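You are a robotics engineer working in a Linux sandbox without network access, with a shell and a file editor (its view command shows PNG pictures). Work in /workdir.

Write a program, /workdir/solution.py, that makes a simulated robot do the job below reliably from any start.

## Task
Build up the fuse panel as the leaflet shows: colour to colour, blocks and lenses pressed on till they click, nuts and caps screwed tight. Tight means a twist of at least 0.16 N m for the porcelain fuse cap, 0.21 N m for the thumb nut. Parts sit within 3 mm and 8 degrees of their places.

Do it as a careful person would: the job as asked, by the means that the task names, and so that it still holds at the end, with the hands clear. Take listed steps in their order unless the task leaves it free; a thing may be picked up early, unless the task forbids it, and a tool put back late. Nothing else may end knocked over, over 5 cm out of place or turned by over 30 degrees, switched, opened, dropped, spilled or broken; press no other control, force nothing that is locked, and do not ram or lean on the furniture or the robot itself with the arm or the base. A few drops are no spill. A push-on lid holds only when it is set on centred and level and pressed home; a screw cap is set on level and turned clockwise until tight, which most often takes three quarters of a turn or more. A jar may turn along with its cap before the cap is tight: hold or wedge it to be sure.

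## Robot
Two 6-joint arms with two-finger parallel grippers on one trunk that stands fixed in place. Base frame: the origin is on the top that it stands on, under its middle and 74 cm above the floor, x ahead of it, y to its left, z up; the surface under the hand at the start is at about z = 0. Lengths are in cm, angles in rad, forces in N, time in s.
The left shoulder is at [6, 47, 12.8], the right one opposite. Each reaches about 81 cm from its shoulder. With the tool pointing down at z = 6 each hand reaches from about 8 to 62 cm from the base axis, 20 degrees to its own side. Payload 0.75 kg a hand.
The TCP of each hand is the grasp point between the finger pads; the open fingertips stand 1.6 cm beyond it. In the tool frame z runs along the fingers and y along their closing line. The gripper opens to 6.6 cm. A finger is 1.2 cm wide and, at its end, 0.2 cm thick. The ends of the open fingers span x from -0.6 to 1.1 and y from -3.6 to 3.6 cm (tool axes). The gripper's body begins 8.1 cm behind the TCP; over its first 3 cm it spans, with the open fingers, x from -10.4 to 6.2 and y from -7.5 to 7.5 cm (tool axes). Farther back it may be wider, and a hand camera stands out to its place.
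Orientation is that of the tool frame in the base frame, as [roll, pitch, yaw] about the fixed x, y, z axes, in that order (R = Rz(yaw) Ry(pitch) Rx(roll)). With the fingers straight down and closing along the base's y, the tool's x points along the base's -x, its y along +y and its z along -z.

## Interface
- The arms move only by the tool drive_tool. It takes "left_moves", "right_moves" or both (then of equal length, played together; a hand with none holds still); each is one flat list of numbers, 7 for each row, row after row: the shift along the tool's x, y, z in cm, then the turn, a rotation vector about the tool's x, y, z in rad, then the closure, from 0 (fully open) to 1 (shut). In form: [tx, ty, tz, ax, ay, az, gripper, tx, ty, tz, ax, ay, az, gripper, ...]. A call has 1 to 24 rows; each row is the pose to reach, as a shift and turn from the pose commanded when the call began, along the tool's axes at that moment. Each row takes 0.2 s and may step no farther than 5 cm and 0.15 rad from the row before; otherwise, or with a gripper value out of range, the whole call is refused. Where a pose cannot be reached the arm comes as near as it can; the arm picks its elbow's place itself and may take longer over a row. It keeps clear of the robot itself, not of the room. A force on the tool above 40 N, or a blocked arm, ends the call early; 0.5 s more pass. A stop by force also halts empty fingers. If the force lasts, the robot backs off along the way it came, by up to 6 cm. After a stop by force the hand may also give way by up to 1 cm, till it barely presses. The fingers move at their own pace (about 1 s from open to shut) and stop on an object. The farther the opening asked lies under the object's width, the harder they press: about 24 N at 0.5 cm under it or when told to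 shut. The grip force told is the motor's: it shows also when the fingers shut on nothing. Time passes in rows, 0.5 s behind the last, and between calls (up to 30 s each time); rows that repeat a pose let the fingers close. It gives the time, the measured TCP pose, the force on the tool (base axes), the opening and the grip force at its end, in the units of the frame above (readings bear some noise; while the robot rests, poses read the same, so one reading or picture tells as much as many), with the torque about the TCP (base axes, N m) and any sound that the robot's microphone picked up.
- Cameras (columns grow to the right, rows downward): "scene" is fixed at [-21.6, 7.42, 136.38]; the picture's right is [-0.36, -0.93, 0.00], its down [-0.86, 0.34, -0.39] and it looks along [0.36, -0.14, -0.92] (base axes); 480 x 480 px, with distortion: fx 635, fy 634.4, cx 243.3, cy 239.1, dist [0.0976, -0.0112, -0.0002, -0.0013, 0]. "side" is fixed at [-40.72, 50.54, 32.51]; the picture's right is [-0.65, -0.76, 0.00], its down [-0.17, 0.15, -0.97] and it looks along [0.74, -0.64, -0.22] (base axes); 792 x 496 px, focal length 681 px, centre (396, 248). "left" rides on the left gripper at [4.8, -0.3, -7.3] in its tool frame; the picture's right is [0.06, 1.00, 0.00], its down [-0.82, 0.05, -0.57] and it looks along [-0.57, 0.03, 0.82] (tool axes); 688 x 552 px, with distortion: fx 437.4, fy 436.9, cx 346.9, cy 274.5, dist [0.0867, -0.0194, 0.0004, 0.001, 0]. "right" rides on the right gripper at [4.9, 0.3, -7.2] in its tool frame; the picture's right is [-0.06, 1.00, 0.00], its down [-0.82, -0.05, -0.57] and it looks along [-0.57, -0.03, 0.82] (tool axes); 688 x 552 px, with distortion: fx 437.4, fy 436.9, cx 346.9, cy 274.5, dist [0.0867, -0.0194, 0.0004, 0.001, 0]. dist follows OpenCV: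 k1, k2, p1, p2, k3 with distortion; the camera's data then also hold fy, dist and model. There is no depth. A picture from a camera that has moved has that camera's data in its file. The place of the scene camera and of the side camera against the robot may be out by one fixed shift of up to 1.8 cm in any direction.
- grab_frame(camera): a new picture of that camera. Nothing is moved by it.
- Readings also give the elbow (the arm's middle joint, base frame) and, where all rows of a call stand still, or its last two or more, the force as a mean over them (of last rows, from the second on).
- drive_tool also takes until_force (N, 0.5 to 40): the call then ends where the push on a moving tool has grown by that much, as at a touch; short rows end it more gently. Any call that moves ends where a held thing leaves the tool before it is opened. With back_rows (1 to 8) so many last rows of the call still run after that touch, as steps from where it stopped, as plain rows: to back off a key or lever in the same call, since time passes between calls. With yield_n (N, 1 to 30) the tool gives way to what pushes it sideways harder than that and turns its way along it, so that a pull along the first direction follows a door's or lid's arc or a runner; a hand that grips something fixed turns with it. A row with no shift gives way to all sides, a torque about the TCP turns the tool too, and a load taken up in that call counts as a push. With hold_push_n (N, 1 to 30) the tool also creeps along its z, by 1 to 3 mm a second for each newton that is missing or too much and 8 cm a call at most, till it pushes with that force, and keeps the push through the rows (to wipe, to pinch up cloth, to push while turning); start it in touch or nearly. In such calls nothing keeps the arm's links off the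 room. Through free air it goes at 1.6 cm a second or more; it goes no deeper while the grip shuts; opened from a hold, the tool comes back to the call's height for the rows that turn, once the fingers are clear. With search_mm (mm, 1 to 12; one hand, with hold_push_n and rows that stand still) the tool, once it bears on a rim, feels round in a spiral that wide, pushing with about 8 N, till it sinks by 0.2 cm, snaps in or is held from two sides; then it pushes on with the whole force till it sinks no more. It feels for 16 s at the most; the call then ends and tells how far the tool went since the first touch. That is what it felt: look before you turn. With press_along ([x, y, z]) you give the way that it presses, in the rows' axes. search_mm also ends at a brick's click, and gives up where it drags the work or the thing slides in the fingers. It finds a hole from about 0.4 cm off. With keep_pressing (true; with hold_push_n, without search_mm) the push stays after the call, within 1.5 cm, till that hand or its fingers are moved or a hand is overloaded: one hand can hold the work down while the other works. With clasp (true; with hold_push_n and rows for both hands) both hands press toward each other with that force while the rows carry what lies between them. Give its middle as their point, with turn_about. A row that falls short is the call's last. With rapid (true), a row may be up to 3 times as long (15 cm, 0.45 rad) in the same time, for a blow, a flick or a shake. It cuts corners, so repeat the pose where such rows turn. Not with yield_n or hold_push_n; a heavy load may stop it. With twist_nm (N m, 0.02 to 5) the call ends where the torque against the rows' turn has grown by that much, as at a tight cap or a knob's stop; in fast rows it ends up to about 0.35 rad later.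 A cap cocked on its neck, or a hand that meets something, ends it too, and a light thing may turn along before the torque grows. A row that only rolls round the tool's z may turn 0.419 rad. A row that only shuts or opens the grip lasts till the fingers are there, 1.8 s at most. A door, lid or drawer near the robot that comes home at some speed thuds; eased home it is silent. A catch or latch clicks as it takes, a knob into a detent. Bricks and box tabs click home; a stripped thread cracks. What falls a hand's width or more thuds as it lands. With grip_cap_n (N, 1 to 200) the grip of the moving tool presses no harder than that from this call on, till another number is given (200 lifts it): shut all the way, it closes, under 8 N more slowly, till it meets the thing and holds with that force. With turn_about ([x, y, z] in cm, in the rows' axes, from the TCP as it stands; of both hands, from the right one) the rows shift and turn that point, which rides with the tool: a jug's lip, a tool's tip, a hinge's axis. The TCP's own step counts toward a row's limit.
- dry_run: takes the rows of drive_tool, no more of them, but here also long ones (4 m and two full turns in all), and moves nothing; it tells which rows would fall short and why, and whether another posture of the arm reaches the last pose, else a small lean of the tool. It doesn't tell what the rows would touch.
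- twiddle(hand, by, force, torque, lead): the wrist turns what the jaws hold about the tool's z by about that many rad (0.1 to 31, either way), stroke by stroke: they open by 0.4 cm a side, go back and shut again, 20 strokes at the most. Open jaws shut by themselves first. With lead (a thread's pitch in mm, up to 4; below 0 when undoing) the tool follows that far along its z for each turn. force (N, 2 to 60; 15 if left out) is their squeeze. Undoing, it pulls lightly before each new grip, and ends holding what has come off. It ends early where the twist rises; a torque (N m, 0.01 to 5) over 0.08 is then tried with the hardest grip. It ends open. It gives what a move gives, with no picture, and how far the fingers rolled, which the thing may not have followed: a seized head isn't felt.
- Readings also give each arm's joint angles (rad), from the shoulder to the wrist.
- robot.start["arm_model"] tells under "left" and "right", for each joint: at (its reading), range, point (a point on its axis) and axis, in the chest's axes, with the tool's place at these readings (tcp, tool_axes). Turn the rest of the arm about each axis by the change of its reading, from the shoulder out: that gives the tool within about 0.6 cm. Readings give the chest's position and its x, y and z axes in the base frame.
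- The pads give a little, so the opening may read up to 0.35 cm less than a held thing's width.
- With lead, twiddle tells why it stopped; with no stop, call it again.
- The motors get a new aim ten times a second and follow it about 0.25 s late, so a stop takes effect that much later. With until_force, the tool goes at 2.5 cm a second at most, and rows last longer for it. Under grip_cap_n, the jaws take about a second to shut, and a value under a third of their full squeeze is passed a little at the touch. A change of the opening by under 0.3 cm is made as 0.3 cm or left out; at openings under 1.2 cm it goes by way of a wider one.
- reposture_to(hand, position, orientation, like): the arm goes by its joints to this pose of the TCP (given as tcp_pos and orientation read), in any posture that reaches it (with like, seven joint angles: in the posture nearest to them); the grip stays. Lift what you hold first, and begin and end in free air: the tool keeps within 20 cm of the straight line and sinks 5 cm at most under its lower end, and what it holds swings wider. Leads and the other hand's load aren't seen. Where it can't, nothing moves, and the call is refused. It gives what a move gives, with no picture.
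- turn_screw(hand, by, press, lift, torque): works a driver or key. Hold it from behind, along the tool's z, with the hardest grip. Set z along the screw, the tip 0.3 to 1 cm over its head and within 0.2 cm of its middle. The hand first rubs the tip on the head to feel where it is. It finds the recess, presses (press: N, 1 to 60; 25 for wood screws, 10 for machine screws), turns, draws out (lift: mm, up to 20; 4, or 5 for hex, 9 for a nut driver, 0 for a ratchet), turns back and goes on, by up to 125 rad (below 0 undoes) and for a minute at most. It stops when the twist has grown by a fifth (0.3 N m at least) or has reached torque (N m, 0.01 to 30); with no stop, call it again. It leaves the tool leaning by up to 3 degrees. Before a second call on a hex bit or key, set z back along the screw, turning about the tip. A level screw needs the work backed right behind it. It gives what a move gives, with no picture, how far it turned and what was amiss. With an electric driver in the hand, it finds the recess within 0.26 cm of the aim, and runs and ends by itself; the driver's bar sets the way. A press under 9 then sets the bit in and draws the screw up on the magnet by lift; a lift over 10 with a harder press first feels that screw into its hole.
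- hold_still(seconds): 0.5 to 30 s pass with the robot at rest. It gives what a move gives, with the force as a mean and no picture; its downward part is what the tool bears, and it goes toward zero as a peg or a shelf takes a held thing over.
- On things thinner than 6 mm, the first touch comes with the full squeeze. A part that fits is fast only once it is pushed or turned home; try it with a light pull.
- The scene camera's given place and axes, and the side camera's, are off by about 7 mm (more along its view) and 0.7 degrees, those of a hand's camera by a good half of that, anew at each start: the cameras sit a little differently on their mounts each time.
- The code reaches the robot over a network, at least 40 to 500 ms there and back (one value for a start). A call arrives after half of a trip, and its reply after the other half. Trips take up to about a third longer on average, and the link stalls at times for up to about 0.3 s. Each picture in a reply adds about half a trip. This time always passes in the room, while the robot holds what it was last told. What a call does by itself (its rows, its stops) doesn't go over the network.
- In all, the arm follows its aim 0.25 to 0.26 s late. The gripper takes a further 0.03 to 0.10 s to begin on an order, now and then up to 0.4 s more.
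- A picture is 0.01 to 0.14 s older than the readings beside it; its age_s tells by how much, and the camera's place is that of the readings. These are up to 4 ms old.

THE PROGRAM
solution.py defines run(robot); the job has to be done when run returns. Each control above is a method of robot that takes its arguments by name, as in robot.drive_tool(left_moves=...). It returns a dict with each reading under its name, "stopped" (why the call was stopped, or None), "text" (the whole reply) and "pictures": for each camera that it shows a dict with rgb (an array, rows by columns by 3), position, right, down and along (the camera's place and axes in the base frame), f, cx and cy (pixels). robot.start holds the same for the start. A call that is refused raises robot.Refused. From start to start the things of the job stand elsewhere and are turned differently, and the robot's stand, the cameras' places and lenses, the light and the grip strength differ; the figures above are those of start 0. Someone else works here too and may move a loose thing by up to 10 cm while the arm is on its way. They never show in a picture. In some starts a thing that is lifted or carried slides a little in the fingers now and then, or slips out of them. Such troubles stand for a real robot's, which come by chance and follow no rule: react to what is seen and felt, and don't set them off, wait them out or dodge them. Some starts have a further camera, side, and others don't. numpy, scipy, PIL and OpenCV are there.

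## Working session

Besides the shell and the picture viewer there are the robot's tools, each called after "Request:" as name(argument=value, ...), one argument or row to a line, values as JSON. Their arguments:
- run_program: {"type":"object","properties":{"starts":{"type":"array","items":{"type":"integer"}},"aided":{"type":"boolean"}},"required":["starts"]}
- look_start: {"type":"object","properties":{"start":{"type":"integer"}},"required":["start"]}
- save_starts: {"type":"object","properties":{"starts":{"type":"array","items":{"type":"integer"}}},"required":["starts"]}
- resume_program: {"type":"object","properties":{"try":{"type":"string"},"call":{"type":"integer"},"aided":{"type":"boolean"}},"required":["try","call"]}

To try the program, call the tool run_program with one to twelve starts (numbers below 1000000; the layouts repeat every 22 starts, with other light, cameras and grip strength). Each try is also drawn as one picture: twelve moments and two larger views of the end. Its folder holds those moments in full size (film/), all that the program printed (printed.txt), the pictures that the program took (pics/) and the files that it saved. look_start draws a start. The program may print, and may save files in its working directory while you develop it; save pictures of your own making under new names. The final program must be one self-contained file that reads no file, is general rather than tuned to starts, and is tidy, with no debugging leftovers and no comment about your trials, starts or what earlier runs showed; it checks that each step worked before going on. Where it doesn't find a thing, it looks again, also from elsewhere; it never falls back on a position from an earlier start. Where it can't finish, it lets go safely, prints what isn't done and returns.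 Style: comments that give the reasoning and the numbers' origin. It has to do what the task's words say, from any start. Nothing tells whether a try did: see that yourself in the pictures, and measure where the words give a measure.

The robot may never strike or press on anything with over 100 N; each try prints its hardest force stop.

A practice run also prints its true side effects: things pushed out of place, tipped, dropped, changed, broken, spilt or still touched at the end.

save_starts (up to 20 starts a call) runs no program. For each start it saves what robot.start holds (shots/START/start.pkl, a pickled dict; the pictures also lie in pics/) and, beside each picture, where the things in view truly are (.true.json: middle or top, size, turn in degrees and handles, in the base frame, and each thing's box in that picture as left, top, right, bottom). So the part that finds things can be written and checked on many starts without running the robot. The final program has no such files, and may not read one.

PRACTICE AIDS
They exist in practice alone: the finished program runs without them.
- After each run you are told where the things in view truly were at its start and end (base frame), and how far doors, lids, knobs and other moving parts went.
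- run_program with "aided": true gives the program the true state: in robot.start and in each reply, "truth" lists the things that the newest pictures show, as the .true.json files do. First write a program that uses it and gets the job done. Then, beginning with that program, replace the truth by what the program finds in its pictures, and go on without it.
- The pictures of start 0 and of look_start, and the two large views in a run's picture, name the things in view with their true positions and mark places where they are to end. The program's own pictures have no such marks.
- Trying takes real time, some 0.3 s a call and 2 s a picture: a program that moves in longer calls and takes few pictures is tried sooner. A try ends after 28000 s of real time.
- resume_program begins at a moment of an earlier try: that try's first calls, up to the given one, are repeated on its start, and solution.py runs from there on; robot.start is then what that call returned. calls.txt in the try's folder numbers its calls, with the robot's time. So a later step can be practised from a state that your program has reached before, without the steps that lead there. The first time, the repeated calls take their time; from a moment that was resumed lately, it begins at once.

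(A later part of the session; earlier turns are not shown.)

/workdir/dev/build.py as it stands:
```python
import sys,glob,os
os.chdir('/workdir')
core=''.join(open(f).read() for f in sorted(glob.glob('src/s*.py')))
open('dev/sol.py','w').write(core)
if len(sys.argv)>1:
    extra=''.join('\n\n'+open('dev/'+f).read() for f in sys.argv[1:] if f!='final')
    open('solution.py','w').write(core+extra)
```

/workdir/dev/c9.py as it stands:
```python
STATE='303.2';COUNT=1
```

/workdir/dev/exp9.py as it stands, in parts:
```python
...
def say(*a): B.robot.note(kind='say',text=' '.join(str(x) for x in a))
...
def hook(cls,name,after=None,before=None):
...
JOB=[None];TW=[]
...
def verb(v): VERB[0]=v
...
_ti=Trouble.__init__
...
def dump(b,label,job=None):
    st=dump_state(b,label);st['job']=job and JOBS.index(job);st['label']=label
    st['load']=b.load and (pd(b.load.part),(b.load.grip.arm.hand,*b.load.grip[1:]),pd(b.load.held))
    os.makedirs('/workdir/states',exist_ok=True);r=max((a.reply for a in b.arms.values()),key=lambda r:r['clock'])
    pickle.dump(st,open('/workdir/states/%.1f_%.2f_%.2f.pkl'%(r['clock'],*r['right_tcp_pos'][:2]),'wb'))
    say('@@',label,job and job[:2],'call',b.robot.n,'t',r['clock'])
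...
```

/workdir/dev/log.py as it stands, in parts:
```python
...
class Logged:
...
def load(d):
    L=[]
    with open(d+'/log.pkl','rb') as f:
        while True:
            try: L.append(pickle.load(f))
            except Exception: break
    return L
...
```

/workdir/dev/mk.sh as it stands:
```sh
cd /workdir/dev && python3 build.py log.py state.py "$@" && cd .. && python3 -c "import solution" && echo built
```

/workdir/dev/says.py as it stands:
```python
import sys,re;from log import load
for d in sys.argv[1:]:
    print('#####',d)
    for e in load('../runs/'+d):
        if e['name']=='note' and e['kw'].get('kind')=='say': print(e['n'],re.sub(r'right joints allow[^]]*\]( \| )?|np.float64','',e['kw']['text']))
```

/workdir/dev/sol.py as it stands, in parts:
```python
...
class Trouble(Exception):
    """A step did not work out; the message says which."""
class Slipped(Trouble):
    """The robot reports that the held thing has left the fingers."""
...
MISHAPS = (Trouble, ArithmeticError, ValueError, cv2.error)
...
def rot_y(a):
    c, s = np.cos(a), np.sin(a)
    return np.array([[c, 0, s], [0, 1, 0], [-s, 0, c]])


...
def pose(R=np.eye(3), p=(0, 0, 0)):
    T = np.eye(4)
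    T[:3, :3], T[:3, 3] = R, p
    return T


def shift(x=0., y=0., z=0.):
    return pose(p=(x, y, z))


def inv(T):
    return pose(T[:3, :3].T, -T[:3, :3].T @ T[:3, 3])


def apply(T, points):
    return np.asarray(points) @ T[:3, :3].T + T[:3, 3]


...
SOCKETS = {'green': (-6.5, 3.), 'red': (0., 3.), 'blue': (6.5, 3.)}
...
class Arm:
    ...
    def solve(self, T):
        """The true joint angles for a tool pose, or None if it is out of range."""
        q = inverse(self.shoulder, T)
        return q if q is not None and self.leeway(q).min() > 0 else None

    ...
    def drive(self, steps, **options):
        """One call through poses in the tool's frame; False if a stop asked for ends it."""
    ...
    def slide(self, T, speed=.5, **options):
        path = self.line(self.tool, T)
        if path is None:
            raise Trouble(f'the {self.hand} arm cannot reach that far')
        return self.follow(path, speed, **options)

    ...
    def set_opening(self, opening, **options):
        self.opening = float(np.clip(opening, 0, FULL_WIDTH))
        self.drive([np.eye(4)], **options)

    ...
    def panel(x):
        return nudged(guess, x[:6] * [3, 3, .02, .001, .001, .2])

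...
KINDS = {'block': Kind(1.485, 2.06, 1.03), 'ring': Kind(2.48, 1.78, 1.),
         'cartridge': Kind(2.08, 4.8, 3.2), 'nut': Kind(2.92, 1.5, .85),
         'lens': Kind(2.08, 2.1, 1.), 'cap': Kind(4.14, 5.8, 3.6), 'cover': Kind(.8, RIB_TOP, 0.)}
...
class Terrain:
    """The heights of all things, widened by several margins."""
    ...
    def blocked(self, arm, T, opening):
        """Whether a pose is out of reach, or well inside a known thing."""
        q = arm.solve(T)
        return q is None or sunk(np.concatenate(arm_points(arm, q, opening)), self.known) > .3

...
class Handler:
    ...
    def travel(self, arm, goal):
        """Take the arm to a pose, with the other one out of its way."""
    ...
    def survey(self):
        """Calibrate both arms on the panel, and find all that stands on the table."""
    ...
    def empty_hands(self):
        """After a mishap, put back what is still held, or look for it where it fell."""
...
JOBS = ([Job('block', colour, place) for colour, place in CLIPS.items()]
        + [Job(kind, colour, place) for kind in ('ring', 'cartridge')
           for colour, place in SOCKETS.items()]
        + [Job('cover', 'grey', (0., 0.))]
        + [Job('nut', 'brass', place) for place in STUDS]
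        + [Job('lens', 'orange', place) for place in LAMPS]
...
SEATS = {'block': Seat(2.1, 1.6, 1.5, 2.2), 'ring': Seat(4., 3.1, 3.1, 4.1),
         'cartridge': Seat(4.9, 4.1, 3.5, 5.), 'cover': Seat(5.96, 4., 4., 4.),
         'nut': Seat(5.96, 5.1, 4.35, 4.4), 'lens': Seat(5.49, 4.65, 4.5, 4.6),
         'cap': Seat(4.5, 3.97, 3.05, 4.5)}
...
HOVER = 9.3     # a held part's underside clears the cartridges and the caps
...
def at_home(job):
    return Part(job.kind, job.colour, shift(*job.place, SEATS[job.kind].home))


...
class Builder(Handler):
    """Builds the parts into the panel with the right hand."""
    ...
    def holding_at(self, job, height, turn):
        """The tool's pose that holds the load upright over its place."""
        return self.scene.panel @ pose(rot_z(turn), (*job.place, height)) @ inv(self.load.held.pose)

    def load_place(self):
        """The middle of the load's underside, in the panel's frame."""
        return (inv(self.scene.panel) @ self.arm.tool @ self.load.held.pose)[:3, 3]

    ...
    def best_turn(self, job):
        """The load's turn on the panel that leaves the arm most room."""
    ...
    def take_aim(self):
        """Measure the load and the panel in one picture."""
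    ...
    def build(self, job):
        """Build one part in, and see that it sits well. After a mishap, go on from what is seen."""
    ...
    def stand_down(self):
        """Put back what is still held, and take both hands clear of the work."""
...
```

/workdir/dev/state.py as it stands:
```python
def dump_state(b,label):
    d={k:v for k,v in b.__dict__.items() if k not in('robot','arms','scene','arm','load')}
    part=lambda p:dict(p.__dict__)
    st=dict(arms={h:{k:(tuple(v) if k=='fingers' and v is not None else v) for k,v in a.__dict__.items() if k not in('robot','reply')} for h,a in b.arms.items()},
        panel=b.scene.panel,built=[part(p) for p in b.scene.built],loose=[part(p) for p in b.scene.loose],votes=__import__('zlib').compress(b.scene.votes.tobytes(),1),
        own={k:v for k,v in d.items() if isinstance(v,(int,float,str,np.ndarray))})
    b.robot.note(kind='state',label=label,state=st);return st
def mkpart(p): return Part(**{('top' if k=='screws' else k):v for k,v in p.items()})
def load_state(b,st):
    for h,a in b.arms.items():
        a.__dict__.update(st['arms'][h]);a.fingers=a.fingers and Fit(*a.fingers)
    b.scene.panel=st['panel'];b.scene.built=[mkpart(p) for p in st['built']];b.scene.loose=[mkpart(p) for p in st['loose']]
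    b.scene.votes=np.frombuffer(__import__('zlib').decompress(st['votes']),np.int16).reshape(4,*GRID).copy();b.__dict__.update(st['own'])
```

```bash
cd /workdir/dev; python3 says.py 026_start95 | cut -c1-260
```

```text
##### 026_start95
0 TROUBLE test ['_run_code', '<module>', 'run', 'build', 'once']
3  refit [ 0.39 -0.    2.7 ] [ 0.71 -0.17  0.4 ] 0.55 w 1.37
8  inspect right blue block [  4.9  -22.5    1.03] 0.90 -> (array([-0.04, -0.11, -0.02]), '0.88 up 1.0 top 8.6')
8  empty_hands
13  seated block [ 0.05 -0.06 -0.95] tilt 0.7 q 0.00 True truth ([], [23.5, -10.6], -88.0)
16  seated block [ 0.04 -0.1  -0.6 ] tilt 0.9 q 0.00 True truth ([], [23.5, -10.6], -88.0)
16  choose blue block cost 0.0 right tilt 0 None
18  inspect right blue block [  4.86 -22.62   1.01] 0.88 -> (array([-0.02, -0.  ,  0.  ]), '0.87 up 1.0 top 10.6')
24  refit [0.34 0.   2.72] [-0.97  1.4   0.84] 0.56 w 1.37
24  picked blue block True
24 @@ install ('block', 'blue') call 24 t 361.8
26  refit [ 0.35 -0.    2.76] [ 0.18  0.45 -0.  ] 0.58 w 1.37
26  aim [-0.51 -0.08 -0.11 -0.16 -0.   -0.18] 0.84 408
27    slide 0.30 {'until_force': 12} part [-11.01   2.48   2.25] tilt 0.1 q6 1.164 F [1.6, 2.8, 1.0] tw 0.049 w 1.37/32 
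28    slide  part [-10.8    2.42   2.17] tilt 0.4 q6 1.164 F [0.8, 3.6, -0.9] tw -0.011 w 1.37/33 
29    slide  part [-10.71   2.46   2.05] tilt 0.4 q6 1.157 F [2.0, 3.0, -1.4] tw 0.060 w 1.37/33 
30    slide  part [-10.74   2.49   2.08] tilt 0.4 q6 1.157 F [0.2, 1.2, -0.9] tw -0.052 w 1.37/33 
31    slide  part [-10.8    2.58   2.1 ] tilt 0.2 q6 1.162 F [2.1, 5.2, -1.3] tw 0.001 w 1.37/32 
32    slide  part [-10.87   2.61   2.21] tilt 0.0 q6 1.162 F [2.5, 7.0, 0.0] tw -0.068 w 1.37/33 
32    settle 0.05  part [-10.87   2.61   2.21] tilt 0.0 q6 1.162 F [2.5, 7.0, 0.0] tw -0.068 w 1.37/33 
33    slide 0.20 {'until_force': 8} part [-10.81   2.56   1.63] tilt 0.2 q6 1.159 F [-0.3, -1.9, 0.5] tw 0.058 w 1.37/33 STOP 4 force
34    press 10.00 1.20  part [-10.9    2.63   1.57] tilt 0.6 q6 1.161 F [0.3, -0.1, 11.9] tw 0.006 w 1.37/33 
35    press 13.00 1.20  part [-10.9    2.63   1.56] tilt 0.7 q6 1.161 F [-0.3, -1.6, 14.4] tw 0.037 w 1.37/33 
36    press 16.00 1.20  part [-10.9    2.64   1.56] tilt 1.0 q6 1.161 F [-0.7, -2.6, 18.1] tw 0.038 w 1.37/33 
37    press 19.00 1.20  part [-10.9    2.64   1.54] tilt 1.4 q6 1.161 F [-0.4, -4.0, 21.0] tw 0.068 w 1.37/33 
38    press 22.00 1.20  part [-10.88   2.61   1.49] tilt 1.8 q6 1.161 F [-0.3, -4.6, 23.2] tw 0.042 w 1.41/33 heard: snap
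39    press 1.50 1.00  part [-10.85   2.59   1.49] tilt 0.4 q6 1.161 F [-2.5, -5.6, 0.9] tw 0.043 w 1.37/33 
40    set_opening 2.29  tips [-10.84   2.93   2.66] tilt 1.2 q6 1.161 F [0.8, 1.3, -0.3] tw 0.020 w 2.29/0 
41    slide 0.30  tips [-10.7    2.86   5.97] tilt 0.8 q6 1.157 F [0.4, 1.9, -2.1] tw 0.031 w 2.29/0 
41  fasten block False -> True
43  seated block [-0.03 -0.11  0.21] tilt 0.8 q 0.72 True truth ([(array([-0.02, -0.02]), 0, [1.5, 3.6])], [23.5, -10.6], -88.0)
43  empty_hands
```

```bash
cd /workdir/dev; cat > t23.py <<'EOF'
class Dropped(BaseException): pass
FZ=dict(left=0,pending=None,rng=None)
_install=Builder.install
def where(kind,colour):
    T=B.arm.reply.get('truth') or [];P=B.scene.panel
    return [(apply(inv(P),t['centre']).round(1),t['tilt']) for t in T if kind in t['name'] and (colour in t['name'] or colour not in SOCKETS)]
def staged(s,job):
    if FZ['pending'] is not None:
        say('RECOVERED held',job.kind,'after',s.robot.n-FZ['pending']);FZ['pending']=None
    if FZ['left']<=0: return _install(s,job)
    FZ['left']-=1;rng=FZ['rng'];arm=s.arm;seat=SEATS[job.kind];turn=s.best_turn(job)
    phase=rng.choice(['table','over','above','above'] if job.kind!='cover' else ['table','above'])
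    centre=apply(s.load.held.pose,[0,0,KINDS[job.kind].height/2]);small=job.kind=='cover'
    def tilted(T,a):
        if small: a*=.15
        U=T@shift(*centre)@pose(rot_y(a))@shift(*-centre);return U if arm.solve(U) is not None and not Terrain(s.scene).blocked(arm,U,arm.width) else T
    if phase=='table':
        T=shift(z=rng.uniform(1,6))@arm.tool
        if arm.solve(T) is not None: arm.slide(tilted(T,rng.uniform(-.6,.6)))
    else:
        H=s.holding_at(job,HOVER,turn);s.travel(arm,H)
        if phase=='over':
            T=shift(*rng.uniform(-4,4,2),.5)@H
            if arm.solve(T) is not None and not Terrain(s.scene).blocked(arm,T,arm.width): arm.slide(tilted(T,rng.uniform(-.4,.4)))
        else:
            s.take_aim();T=shift(*rng.uniform(-.5,.5,2),0)@s.holding_at(job,rng.uniform(seat.entry+1,HOVER),turn)
            arm.slide(tilted(T,rng.uniform(-.25,.25)),.3,until_force=12)
    z=s.load_place()
    arm.set_opening(arm.width+.6);arm.drive([np.eye(4)]*3)
    below=[p for p in where(job.kind,job.colour)]
    with suppress(Trouble):
        arm.slide(shift(z=2)@arm.tool)
    with suppress(Trouble): arm.set_opening(0)
    say('DROP',job.kind,job.colour,phase,'from',z,'w %.2f'%arm.width,where(job.kind,job.colour))
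    FZ['pending']=s.robot.n;verb(False)
    raise Dropped()
Builder.install=staged
hook(Builder,'find_panel',lambda s,r:say(' lies',where(JOB[0].kind,JOB[0].colour)))
def run(robot):
    global B
    robot=Logged(robot)
    try:
        B=Builder(robot);B.survey();FZ['rng']=np.random.default_rng(SEED+int(abs(B.scene.panel[0,3])*100))
        for job in JOBS:
            dump(B,'job',job);FZ['left']=DROPS.get(job.kind,1);FZ['pending']=None
            while True:
                try:
                    B.build(job);say('DONE',job.kind,where(job.kind,job.colour),FZ['pending'] and 'RECOVERED in place after %d'%(robot.n-FZ['pending']));break
                except Dropped:
                    def once(): del B.make_room; raise Slipped('staged')
                    B.make_room=once;dump(B,'dropped',job)
                except MISHAPS as e:
                    print('FAILED',job,e);say('FAILED',job,where(job.kind,job.colour))
                    with suppress(*MISHAPS): B.empty_hands()
                    B.load=None;B.scene.built[JOBS.index(job):]=[at_home(job)];break
        B.stand_down();print('clock',B.arm.reply['clock'],'calls',robot.n)
    except Exception: print(traceback.format_exc()[-900:])
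Trouble.__init__=lambda s,m:(_ti(s,m),B and (say('TROUBLE',m,[f.name for f in traceback.extract_stack()[-7:-1] if f.name!='g']),verb(False)))[0]
EOF
echo "SEED=1;DROPS=dict(block=2,ring=1,cartridge=1,cover=2,nut=2,lens=1,cap=1)" > c9.py; sh mk.sh exp9.py t23.py c9.py
```

```text
built
```

Request:
run_program(
  starts=[7,12],
  aided=true,
)

```text
start 7: the program ran to its end; ended at 5655 s after 2748 calls; force stops 0; side effects: none; picture: runs/027_start7/film.png
truly, at the start (base frame, cm): fuse panel middle [23.5, -10.6, 3.0], turned -88.0 degrees; cover plate middle [39.5, -10.0, 0.9], turned -90.0 degrees; green gauge ring middle [50.1, 22.7, 0.9], turned 64.0 degrees; green fuse cartridge middle [17.3, 19.5, 2.4], turned 25.0 degrees; red gauge ring middle [43.5, 22.7, 0.9], turned 70.0 degrees; red fuse cartridge middle [30.7, 28.8, 2.4], turned -144.0 degrees; blue gauge ring middle [11.9, 6.9, 0.9], turned 19.0 degrees; blue fuse cartridge middle [24.4, 11.3, 2.4], turned -76.0 degrees; blue terminal block middle [6.3, -20.7, 0.8], turned -146.0 degrees; green terminal block middle [40.0, -35.8, 0.8], turned -154.0 degrees; thumb nut middle [42.4, -28.4, 0.8], turned 29.0 degrees; thumb nut middle [21.5, -35.5, 0.8], turned 75.0 degrees; lamp lens middle [4.3, -31.2, 1.1], turned 6.0 degrees; lamp lens middle [51.1, -40.5, 1.1], turned 12.0 degrees; lamp lens middle [34.9, -35.9, 1.1], turned -45.0 degrees; porcelain fuse cap middle [24.5, 21.0, 2.1], turned -42.0 degrees
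truly, at the end (base frame, cm): 
FAILED Job(kind='cartridge', colour='green', place=(-6.5, 3.0)) no green cartridge is to be had
FAILED Job(kind='cover', colour='grey', place=(0.0, 0.0)) the panel is nowhere to be seen
FAILED Job(kind='nut', colour='brass', place=(-10.8, -4.2)) the panel is nowhere to be seen
FAILED Job(kind='nut', colour='brass', place=(10.8, -4.2)) the panel is nowhere to be seen
FAILED Job(kind='lens', colour='orange', place=(-6.5, -4.2)) the panel is nowhere to be seen
FAILED Job(kind='lens', colour='orange', place=(0.0, -4.2)) the panel is nowhere to be seen
FAILED Job(kind='lens', colour='orange', place=(6.5, -4.2)) the panel is nowhere to be seen
FAILED Job(kind='cap', colour='white', place=(-6.5, 3.0)) the panel is nowhere to be seen
FAILED Job(kind='cap', colour='white', place=(0.0, 3.0)) the panel is nowhere to be seen
FAILED Job(kind='cap', colour='white', place=(6.5, 3.0)) the panel is nowhere to be seen
clock 5654.9 calls 2748

start 12: the program ran to its end; ended at 6974 s after 2953 calls; force stops 0; side effects: none; picture: runs/027_start12/film.png
truly, at the start (base frame, cm): fuse panel middle [22.2, -27.2, 3.0], turned 6.0 degrees; cover plate middle [44.5, -15.0, 0.9], turned -90.0 degrees; green gauge ring middle [23.8, 12.0, 0.9], turned -111.0 degrees; green fuse cartridge middle [49.8, 15.9, 2.4], turned 137.0 degrees; red gauge ring middle [32.5, 6.6, 0.9], turned 143.0 degrees; red fuse cartridge middle [27.1, 27.0, 2.4], turned 4.0 degrees; blue gauge ring middle [35.6, 23.7, 0.9], turned -128.0 degrees; blue fuse cartridge middle [27.4, -2.7, 2.4], turned -175.0 degrees; blue terminal block middle [46.7, -41.9, 0.8], turned 148.0 degrees; green terminal block middle [35.1, -52.3, 0.8], turned -133.0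 degrees; thumb nut middle [18.0, -39.2, 0.8], turned -19.0 degrees; thumb nut middle [26.8, -42.9, 0.8], turned -146.0 degrees; lamp lens middle [25.6, -14.6, 1.1], turned -88.0 degrees; lamp lens middle [49.6, -35.3, 1.1], turned -169.0 degrees; lamp lens middle [21.7, -44.6, 1.1], turned -38.0 degrees; porcelain fuse cap middle [49.8, 2.4, 2.1], turned -176.0 degrees
truly, at the end (base frame, cm): fuse panel middle [22.2, -27.2, 3.0], turned 6.0 degrees; cover plate middle [22.4, -26.8, 6.0], turned 6.0 degrees; green gauge ring middle [15.5, -25.0, 4.7], turned -169.0 degrees; green fuse cartridge middle [15.7, -23.3, 5.4], turned 91.0 degrees; red gauge ring middle [22.0, -24.3, 4.0], turned 126.0 degrees; red fuse cartridge middle [22.0, -24.3, 5.9], turned 22.0 degrees; blue gauge ring middle [13.8, -36.4, 1.2], turned 155.0 degrees; blue fuse cartridge middle [2.7, -12.7, 2.4], turned -9.0 degrees; blue terminal block middle [11.2, -25.8, 2.6], turned -174.0 degrees; green terminal block middle [32.7, -23.5, 2.6], turned 7.0 degrees; thumb nut middle [56.6, -40.6, 0.8], turned -62.0 degrees; thumb nut middle [26.7, -43.0, 0.8], turned -143.0 degrees; lamp lens middle [16.9, -30.1, 7.1], turned -177.0 degrees; lamp lens middle [39.0, -40.0, 1.0], turned 83.0 degrees; lamp lens middle [24.3, -29.2, 7.1], turned -2.0 degrees; porcelain fuse cap middle [49.8, 2.4, 2.1], turned -176.0 degrees
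FAILED Job(kind='ring', colour='blue', place=(6.5, 3.0)) the blue ring has fallen where it cannot be gripped
FAILED Job(kind='cartridge', colour='blue', place=(6.5, 3.0)) no blue cartridge is to be had
FAILED Job(kind='cover', colour='grey', place=(0.0, 0.0)) the panel is nowhere to be seen
FAILED Job(kind='nut', colour='brass', place=(-10.8, -4.2)) the panel is nowhere to be seen
FAILED Job(kind='nut', colour='brass', place=(10.8, -4.2)) the panel is nowhere to be seen
FAILED Job(kind='lens', colour='orange', place=(-6.5, -4.2)) the panel is nowhere to be seen
FAILED Job(kind='lens', colour='orange', place=(0.0, -4.2)) the panel is nowhere to be seen
FAILED Job(kind='lens', colour='orange', place=(6.5, -4.2)) the panel is nowhere to be seen
FAILED Job(kind='cap', colour='white', place=(-6.5, 3.0)) the panel is nowhere to be seen
FAILED Job(kind='cap', colour='white', place=(0.0, 3.0)) the panel is nowhere to be seen
FAILED Job(kind='cap', colour='white', place=(6.5, 3.0)) the panel is nowhere to be seen
clock 6973.9 calls 2953
```

```bash
cd /workdir/dev; for s in 7 12; do python3 says.py 027_start$s | grep "####\|DROP\|RECOVERED\|DONE\|FAILED\|TROUBLE\|stray\| lies\|take_" | awk '/FAILED Job\(kind=.cover/{exit} {print}' | cut -c1-250; done
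```

```text
##### 027_start7
149 DROP block blue over from [-6.79  5.63  9.26] w 0.00 [(array([-6.1, 12.8,  1.2]), 90)]
149 TROUBLE staged ['_run_code', '<module>', 'run', 'build', 'once']
168  lies [(array([-6.2, 12.9,  1.2]), 90)]
188  stray ('blue block', array([-6.19, 12.75,  1.  ]), array([ 0.,  0., -1.]), '0.75') truth ([(array([-6.26, 12.63]), 90, [0.4, 1.9])], [23.5, -10.6], -88.0)
251 RECOVERED held block after 102
259 DROP block blue above from [-10.77   2.78   6.06] w 0.00 [(array([-10.8,   1.7,   3. ]), 11)]
259 TROUBLE staged ['_run_code', '<module>', 'run', 'build', 'once']
278  lies [(array([-10.8,   1.6,   3. ]), 11)]
298  stray ('blue block', array([-10.86,   1.5 ,   3.01]), array([-0.03,  1.  ,  0.  ]), '0.81') truth ([(array([-10.86,   1.38]), 11, [1.5, 4.4])], [23.5, -10.6], -88.0)
338 RECOVERED held block after 79
352 DONE block [(array([-10.8,   2.8,   2.7]), 0)] None
402 DROP block green above from [11.07  2.84  4.73] w 0.00 [(array([10.8,  3.4,  2.8]), 9)]
402 TROUBLE staged ['_run_code', '<module>', 'run', 'build', 'once']
418  lies [(array([10.8,  3.4,  2.9]), 9)]
423  take_again block
445 TROUBLE the green block is not home in its place ['_run_module_as_main', '_run_code', '<module>', 'run', 'build']
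448  lies [(array([10.9,  3.3,  2.9]), 9)]
453  take_out block ([(array([0.02, 0.62]), 9, [1.5, 4.3])], [23.5, -10.6], -88.0)
453  take_again block
474 RECOVERED held block after 72
479 DROP block green table from [  8.82 -16.77   8.36] w 0.00 []
479 TROUBLE staged ['_run_code', '<module>', 'run', 'build', 'once']
486  lies []
543 RECOVERED held block after 64
556 DONE block [(array([10.8,  2.8,  2.5]), 0)] None
592 DROP ring green over from [-3.09  5.11  9.91] w 0.00 [(array([-8. ,  8.2,  0.9]), 180)]
592 TROUBLE staged ['_run_code', '<module>', 'run', 'build', 'once']
611  lies [(array([-8. ,  8.2,  0.9]), 180)]
636  stray ('green ring', array([-8.07,  8.02,  0.69]), array([ 0., -0.,  1.]), '0.85') truth ([(array([-8.13,  7.99]), 180, [0.0, 1.8])], [23.5, -10.6], -88.0)
691 RECOVERED held ring after 99
702 DONE ring [(array([-6.5,  3.2,  4. ]), 0)] None
739 DROP ring red above from [0.17 3.32 6.16] w 0.00 [(array([-0. ,  3.2,  4. ]), 0)]
739 TROUBLE staged ['_run_code', '<module>', 'run', 'build', 'once']
755  lies [(array([-0. ,  3.2,  4. ]), 0)]
757  take_again ring
766 DONE ring [(array([0.1, 3.2, 4. ]), 0)] RECOVERED in place after 27
780 DROP ring blue over from [8.76 6.35 9.94] w 0.00 [(array([10. , 13.1,  1.5]), 90)]
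780 TROUBLE staged ['_run_code', '<module>', 'run', 'build', 'once']
796  lies [(array([10. , 13.1,  1.6]), 90)]
817  stray ('blue ring', array([ 9.69, 12.56,  1.93]), array([-0.83,  0.56,  0.  ]), '0.88') truth ([(array([-6.6 ,  3.03]), 0, [3.1, 4.9]), (array([0., 3.]), 0, [3.1, 4.9])], [23.5, -10.6], -88.0)
913 RECOVERED held ring after 133
927 DONE ring [(array([6.5, 3.2, 4. ]), 0)] None
962 DROP cartridge green over from [-6.13  1.91 10.32] w 0.00 []
962 TROUBLE staged ['_run_code', '<module>', 'run', 'build', 'once']
981  lies []
1020  stray None truth ('',)
1068 TROUBLE no green cartridge is to be had ['run', 'build', 'fetch', 'choose']
1071  lies []
1110  stray None truth ('',)
1157 TROUBLE no green cartridge is to be had ['run', 'build', 'fetch', 'choose']
1161  lies []
1200  stray None truth ('',)
1246 TROUBLE no green cartridge is to be had ['run', 'build', 'fetch', 'choose']
1250  lies []
1289  stray None truth ('',)
1335 TROUBLE no green cartridge is to be had ['run', 'build', 'fetch', 'choose']
1339  lies []
1378  stray None truth ('',)
1424 TROUBLE no green cartridge is to be had ['run', 'build', 'fetch', 'choose']
1428  lies []
1467  stray None truth ('',)
1515 TROUBLE no green cartridge is to be had ['run', 'build', 'fetch', 'choose']
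1515 FAILED Job(kind='cartridge', colour='green', place=(-6.5, 3.0)) []
1553 DROP cartridge red table from [-19.52 -12.05   7.86] w 0.00 []
1553 TROUBLE staged ['_run_code', '<module>', 'run', 'build', 'once']
1562  lies []
1640 RECOVERED held cartridge after 87
1661 DONE cartridge [] None
1696 DROP cartridge blue table from [-18.73 -12.29   8.15] w 0.00 []
1696 TROUBLE staged ['_run_code', '<module>', 'run', 'build', 'once']
1705  lies []
1757 RECOVERED held cartridge after 61
1779 DONE cartridge [] None
1793 DROP cover grey above from [-0.31  0.52  8.16] w 0.00 []
1793 TROUBLE staged ['_run_code', '<module>', 'run', 'build', 'once']
1819 TROUBLE the panel is nowhere to be seen ['<module>', 'run', 'build', 'find_panel']
1831 TROUBLE the panel is nowhere to be seen ['<module>', 'run', 'build', 'find_panel']
1843 TROUBLE the panel is nowhere to be seen ['<module>', 'run', 'build', 'find_panel']
1855 TROUBLE the panel is nowhere to be seen ['<module>', 'run', 'build', 'find_panel']
1867 TROUBLE the panel is nowhere to be seen ['<module>', 'run', 'build', 'find_panel']
1879 TROUBLE the panel is nowhere to be seen ['<module>', 'run', 'build', 'find_panel']
##### 027_start12
146 DROP block blue table from [ 23.38 -22.48   8.53] w 0.00 [(array([ 23.9, -22.1,   0.8]), 90)]
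146 TROUBLE staged ['_run_code', '<module>', 'run', 'build', 'once']
152  lies [(array([ 23.9, -22.1,   0.8]), 90)]
210 RECOVERED held block after 64
216 DROP block blue over from [-14.64   0.95   9.74] w 0.00 [(array([-14.2,  -0.4,   2.2]), 90)]
216 TROUBLE staged ['_run_code', '<module>', 'run', 'build', 'once']
222  lies [(array([-14.3,  -0.4,   2.3]), 90)]
296 RECOVERED held block after 80
308 DONE block [(array([-10.6,   2.6,   2.5]), 0)] None
344 DROP block green over from [6.93 3.08 9.65] w 0.00 [(array([3.6, 9.6, 0.8]), 90)]
344 TROUBLE staged ['_run_code', '<module>', 'run', 'build', 'once']
350  lies [(array([3.7, 9.5, 0.8]), 90)]
404 RECOVERED held block after 60
409 DROP block green table from [-12.79  13.69   4.28] w 0.00 [(array([-12.8,  13.6,   1.1]), 0)]
409 TROUBLE staged ['_run_code', '<module>', 'run', 'build', 'once']
415  lies [(array([-12.9,  13.5,   1.1]), 0)]
428 RECOVERED held block after 19
447 DONE block [(array([11.1,  2.7,  2.6]), 0)] None
482 DROP ring green above from [-7.14  2.67  6.6 ] w 0.00 [(array([-6.2,  3. ,  4.5]), 45)]
482 TROUBLE staged ['_run_code', '<module>', 'run', 'build', 'once']
498  lies [(array([-6.2,  3. ,  4.5]), 45)]
652 TROUBLE no green ring is to be had ['run', 'build', 'fetch', 'choose']
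656  lies [(array([-6.2,  3. ,  4.5]), 45)]
678  stray ('green ring', array([-6.4 ,  2.99,  4.81]), array([-0.81,  0.58, -0.  ]), '0.80') truth ([(array([-6.43,  2.89]), 45, [2.8, 6.3])], [22.2, -27.2], 6.0)
697 RECOVERED held ring after 215
708 DONE ring [(array([-6.2,  3. ,  3.9]), 0)] None
747 DROP ring red above from [-0.45  2.99  9.11] w 0.00 [(array([0.2, 3. , 4.6]), 67)]
747 TROUBLE staged ['_run_code', '<module>', 'run', 'build', 'once']
764  lies [(array([0.2, 3.1, 4.6]), 67)]
786  stray ('red ring', array([-0.2 ,  2.89,  4.77]), array([-0.13,  0.99, -0.  ]), '0.73') truth ([(array([-6.43,  2.89]), 0, [3.1, 4.9]), (array([0.  , 2.92]), 67, [2.9, 6.3])], [22.2, -27.2], 6.0)
846 RECOVERED held ring after 99
860 DONE ring [(array([0.2, 3. , 4. ]), 0)] None
896 DROP ring blue over from [4.99 1.31 9.75] w 0.00 [(array([-9.1, -8.1,  1.1]), 90)]
896 TROUBLE staged ['_run_code', '<module>', 'run', 'build', 'once']
912  lies [(array([-9.1, -8.2,  1.2]), 90)]
936  stray ('blue ring', array([-9.37, -8.03,  1.24]), array([0.52, 0.85, 0.  ]), '0.73') truth ([(array([-6.43,  2.89]), 0, [3.1, 4.9]), (array([0.  , 2.92]), 0, [3.1, 4.9]), (array([-9.32, -8.27]), 90, [-0.3, 2.7])], [22.2, -27.2], 6.0)
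936 TROUBLE the blue ring has fallen where it cannot be gripped ['<module>', 'run', 'build', 'salvage']
938  lies [(array([-9.1, -8.1,  1.2]), 90)]
962  stray ('blue ring', array([-9.36, -7.99,  1.32]), array([0.44, 0.9 , 0.  ]), '0.75') truth ([(array([-6.43,  2.89]), 0, [3.1, 4.9]), (array([0.  , 2.92]), 0, [3.1, 4.9]), (array([-9.32, -8.27]), 90, [-0.3, 2.7])], [22.2, -27.2], 6.0)
962 TROUBLE the blue ring has fallen where it cannot be gripped ['<module>', 'run', 'build', 'salvage']
964  lies [(array([-9.1, -8.2,  1.2]), 90)]
988  stray ('blue ring', array([-9.37, -7.98,  1.29]), array([0.43, 0.9 , 0.  ]), '0.72') truth ([(array([-6.43,  2.89]), 0, [3.1, 4.9]), (array([0.  , 2.92]), 0, [3.1, 4.9]), (array([-9.32, -8.27]), 90, [-0.3, 2.7])], [22.2, -27.2], 6.0)
988 TROUBLE the blue ring has fallen where it cannot be gripped ['<module>', 'run', 'build', 'salvage']
990  lies [(array([-9.1, -8.1,  1.2]), 90)]
1014  stray ('blue ring', array([-9.36, -8.  ,  1.12]), array([ 0.35,  0.94, -0.  ]), '0.74') truth ([(array([-6.43,  2.89]), 0, [3.1, 4.9]), (array([0.  , 2.92]), 0, [3.1, 4.9]), (array([-9.32, -8.27]), 90, [-0.3, 2.7])], [22.2, -27.2], 6.0)
1014 TROUBLE the blue ring has fallen where it cannot be gripped ['<module>', 'run', 'build', 'salvage']
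1016  lies [(array([-9.1, -8.2,  1.2]), 90)]
1040  stray ('blue ring', array([-9.35, -7.93,  1.32]), array([0.52, 0.85, 0.  ]), '0.73') truth ([(array([-6.43,  2.89]), 0, [3.1, 4.9]), (array([0.  , 2.92]), 0, [3.1, 4.9]), (array([-9.32, -8.27]), 90, [-0.3, 2.7])], [22.2, -27.2], 6.0)
1040 TROUBLE the blue ring has fallen where it cannot be gripped ['<module>', 'run', 'build', 'salvage']
1042  lies [(array([-9. , -8.2,  1.2]), 90)]
1066  stray ('blue ring', array([-9.36, -8.01,  1.27]), array([0.35, 0.94, 0.  ]), '0.74') truth ([(array([-6.43,  2.89]), 0, [3.1, 4.9]), (array([0.  , 2.92]), 0, [3.1, 4.9]), (array([-9.32, -8.27]), 90, [-0.3, 2.7])], [22.2, -27.2], 6.0)
1066 TROUBLE the blue ring has fallen where it cannot be gripped ['<module>', 'run', 'build', 'salvage']
1066 FAILED Job(kind='ring', colour='blue', place=(6.5, 3.0)) [(array([-9.1, -8.2,  1.2]), 90)]
1102 DROP cartridge green above from [-5.44  3.26  8.12] w 0.00 [(array([-8.7,  2.6,  5.1]), 103)]
1102 TROUBLE staged ['_run_code', '<module>', 'run', 'build', 'once']
1121  lies [(array([-8.7,  2.7,  5.1]), 103)]
1143  stray ('green cartridge', array([-9.56,  2.09,  5.27]), array([-0.84, -0.54, -0.  ]), '0.69') truth ([(array([-8.88,  2.54]), 103, [3.4, 6.8])], [22.2, -27.2], 6.0)
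1182 RECOVERED held cartridge after 80
1203 DONE cartridge [(array([-6.3,  3.1,  5.9]), 0)] None
1236 DROP cartridge red above from [0.19 2.61 8.65] w 0.00 [(array([0.5, 3.1, 6.2]), 11)]
1236 TROUBLE staged ['_run_code', '<module>', 'run', 'build', 'once']
1252  lies [(array([0.6, 3.1, 6.2]), 11)]
1258  take_again cartridge
1280 DONE cartridge [(array([0.3, 3. , 5.9]), 0)] RECOVERED in place after 44
1295 DROP cartridge blue above from [5.85 2.6  9.59] w 0.00 [(array([9.4, 2.7, 4.2]), 89)]
1295 TROUBLE staged ['_run_code', '<module>', 'run', 'build', 'once']
1311  lies [(array([9.5, 2.6, 4.2]), 89)]
1335  stray ('blue cartridge', array([9.1 , 3.08, 4.64]), array([-0.08,  1.  ,  0.  ]), '0.75') truth ([(array([-6.52,  3.  ]), 0, [3.5, 8.3]), (array([0.1 , 2.91]), 0, [3.5, 8.3]), (array([9.22, 2.55]), 89, [3.0, 5.3])], [22.2, -27.2], 6.0)
1508 TROUBLE no blue cartridge is to be had ['run', 'build', 'fetch', 'choose']
1511  lies [(array([-17.7,  16.5,   2.4]), 180)]
1549  stray None truth ([(array([-6.52,  3.  ]), 0, [3.5, 8.3]), (array([0.1 , 2.91]), 0, [3.5, 8.3])], [22.2, -27.2], 6.0)
1598 TROUBLE no blue cartridge is to be had ['run', 'build', 'fetch', 'choose']
1602  lies [(array([-17.7,  16.6,   2.4]), 180)]
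1640  stray None truth ([(array([-6.52,  3.  ]), 0, [3.5, 8.3]), (array([0.1 , 2.91]), 0, [3.5, 8.3])], [22.2, -27.2], 6.0)
1689 TROUBLE no blue cartridge is to be had ['run', 'build', 'fetch', 'choose']
1692  lies [(array([-17.7,  16.6,   2.4]), 180)]
1730  stray None truth ([(array([-6.52,  3.  ]), 0, [3.5, 8.3]), (array([0.1 , 2.91]), 0, [3.5, 8.3])], [22.2, -27.2], 6.0)
1781 TROUBLE no blue cartridge is to be had ['run', 'build', 'fetch', 'choose']
1785  lies [(array([-17.7,  16.6,   2.4]), 180)]
1823  stray None truth ([(array([-6.52,  3.  ]), 0, [3.5, 8.3]), (array([0.1 , 2.91]), 0, [3.5, 8.3])], [22.2, -27.2], 6.0)
1875 TROUBLE no blue cartridge is to be had ['run', 'build', 'fetch', 'choose']
1879  lies [(array([-17.7,  16.6,   2.4]), 180)]
1917  stray None truth ([(array([-6.52,  3.  ]), 0, [3.5, 8.3]), (array([0.1 , 2.91]), 0, [3.5, 8.3])], [22.2, -27.2], 6.0)
1969 TROUBLE no blue cartridge is to be had ['run', 'build', 'fetch', 'choose']
1969 FAILED Job(kind='cartridge', colour='blue', place=(6.5, 3.0)) [(array([-17.6,  16.6,   2.3]), 180)]
1987 DROP cover grey above from [0.34 0.07 7.38] w 0.00 [(array([0.6, 0.3, 6.1]), 11)]
1987 TROUBLE staged ['_run_code', '<module>', 'run', 'build', 'once']
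2015 TROUBLE the panel is nowhere to be seen ['<module>', 'run', 'build', 'find_panel']
2027 TROUBLE the panel is nowhere to be seen ['<module>', 'run', 'build', 'find_panel']
2039 TROUBLE the panel is nowhere to be seen ['<module>', 'run', 'build', 'find_panel']
2051 TROUBLE the panel is nowhere to be seen ['<module>', 'run', 'build', 'find_panel']
2063 TROUBLE the panel is nowhere to be seen ['<module>', 'run', 'build', 'find_panel']
2075 TROUBLE the panel is nowhere to be seen ['<module>', 'run', 'build', 'find_panel']
```

```bash
cd /workdir; wc -l src/*; ls runs | tail -20; cp -r src src_027; cat src/s9z_run*
```

```text
    15 src/s0_about.py
   170 src/s1_geometry.py
   159 src/s2_models.py
   344 src/s3_vision.py
   232 src/s4_arm.py
   279 src/s5_parts.py
   152 src/s6_scene.py
   346 src/s7_motion.py
   347 src/s8_handling.py
   474 src/s9_building.py
    23 src/s9z_run.py
  2541 total
020_start94
020_start95
020_start96
020_start97
020_start98
021_start93
021_start95
021_start97
022_start97
023_start1
023_start12
023_start17
023_start4
023_start9
023_start97
024_start95
025_start95
026_start95
027_start12
027_start7

    def stand_down(self):
        """Put back what is still held, and take both hands clear of the work."""
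        with suppress(*MISHAPS):
            self.empty_hands()
        self.load = None
        for arm in self.arms.values():
            with suppress(*MISHAPS):
                self.park(arm)


def run(robot):
    builder, to_do = Builder(robot), list(JOBS)
    try:
        builder.survey()
        while to_do:
            builder.build(to_do[0])
            del to_do[0]
        print('The panel is built up.')
    except MISHAPS as trouble:
        print(f'Stopped, as {trouble}.')
        print('Not done: ' + ', '.join(f'{job.colour} {job.kind}' for job in to_do) + '.')
    builder.stand_down()
```

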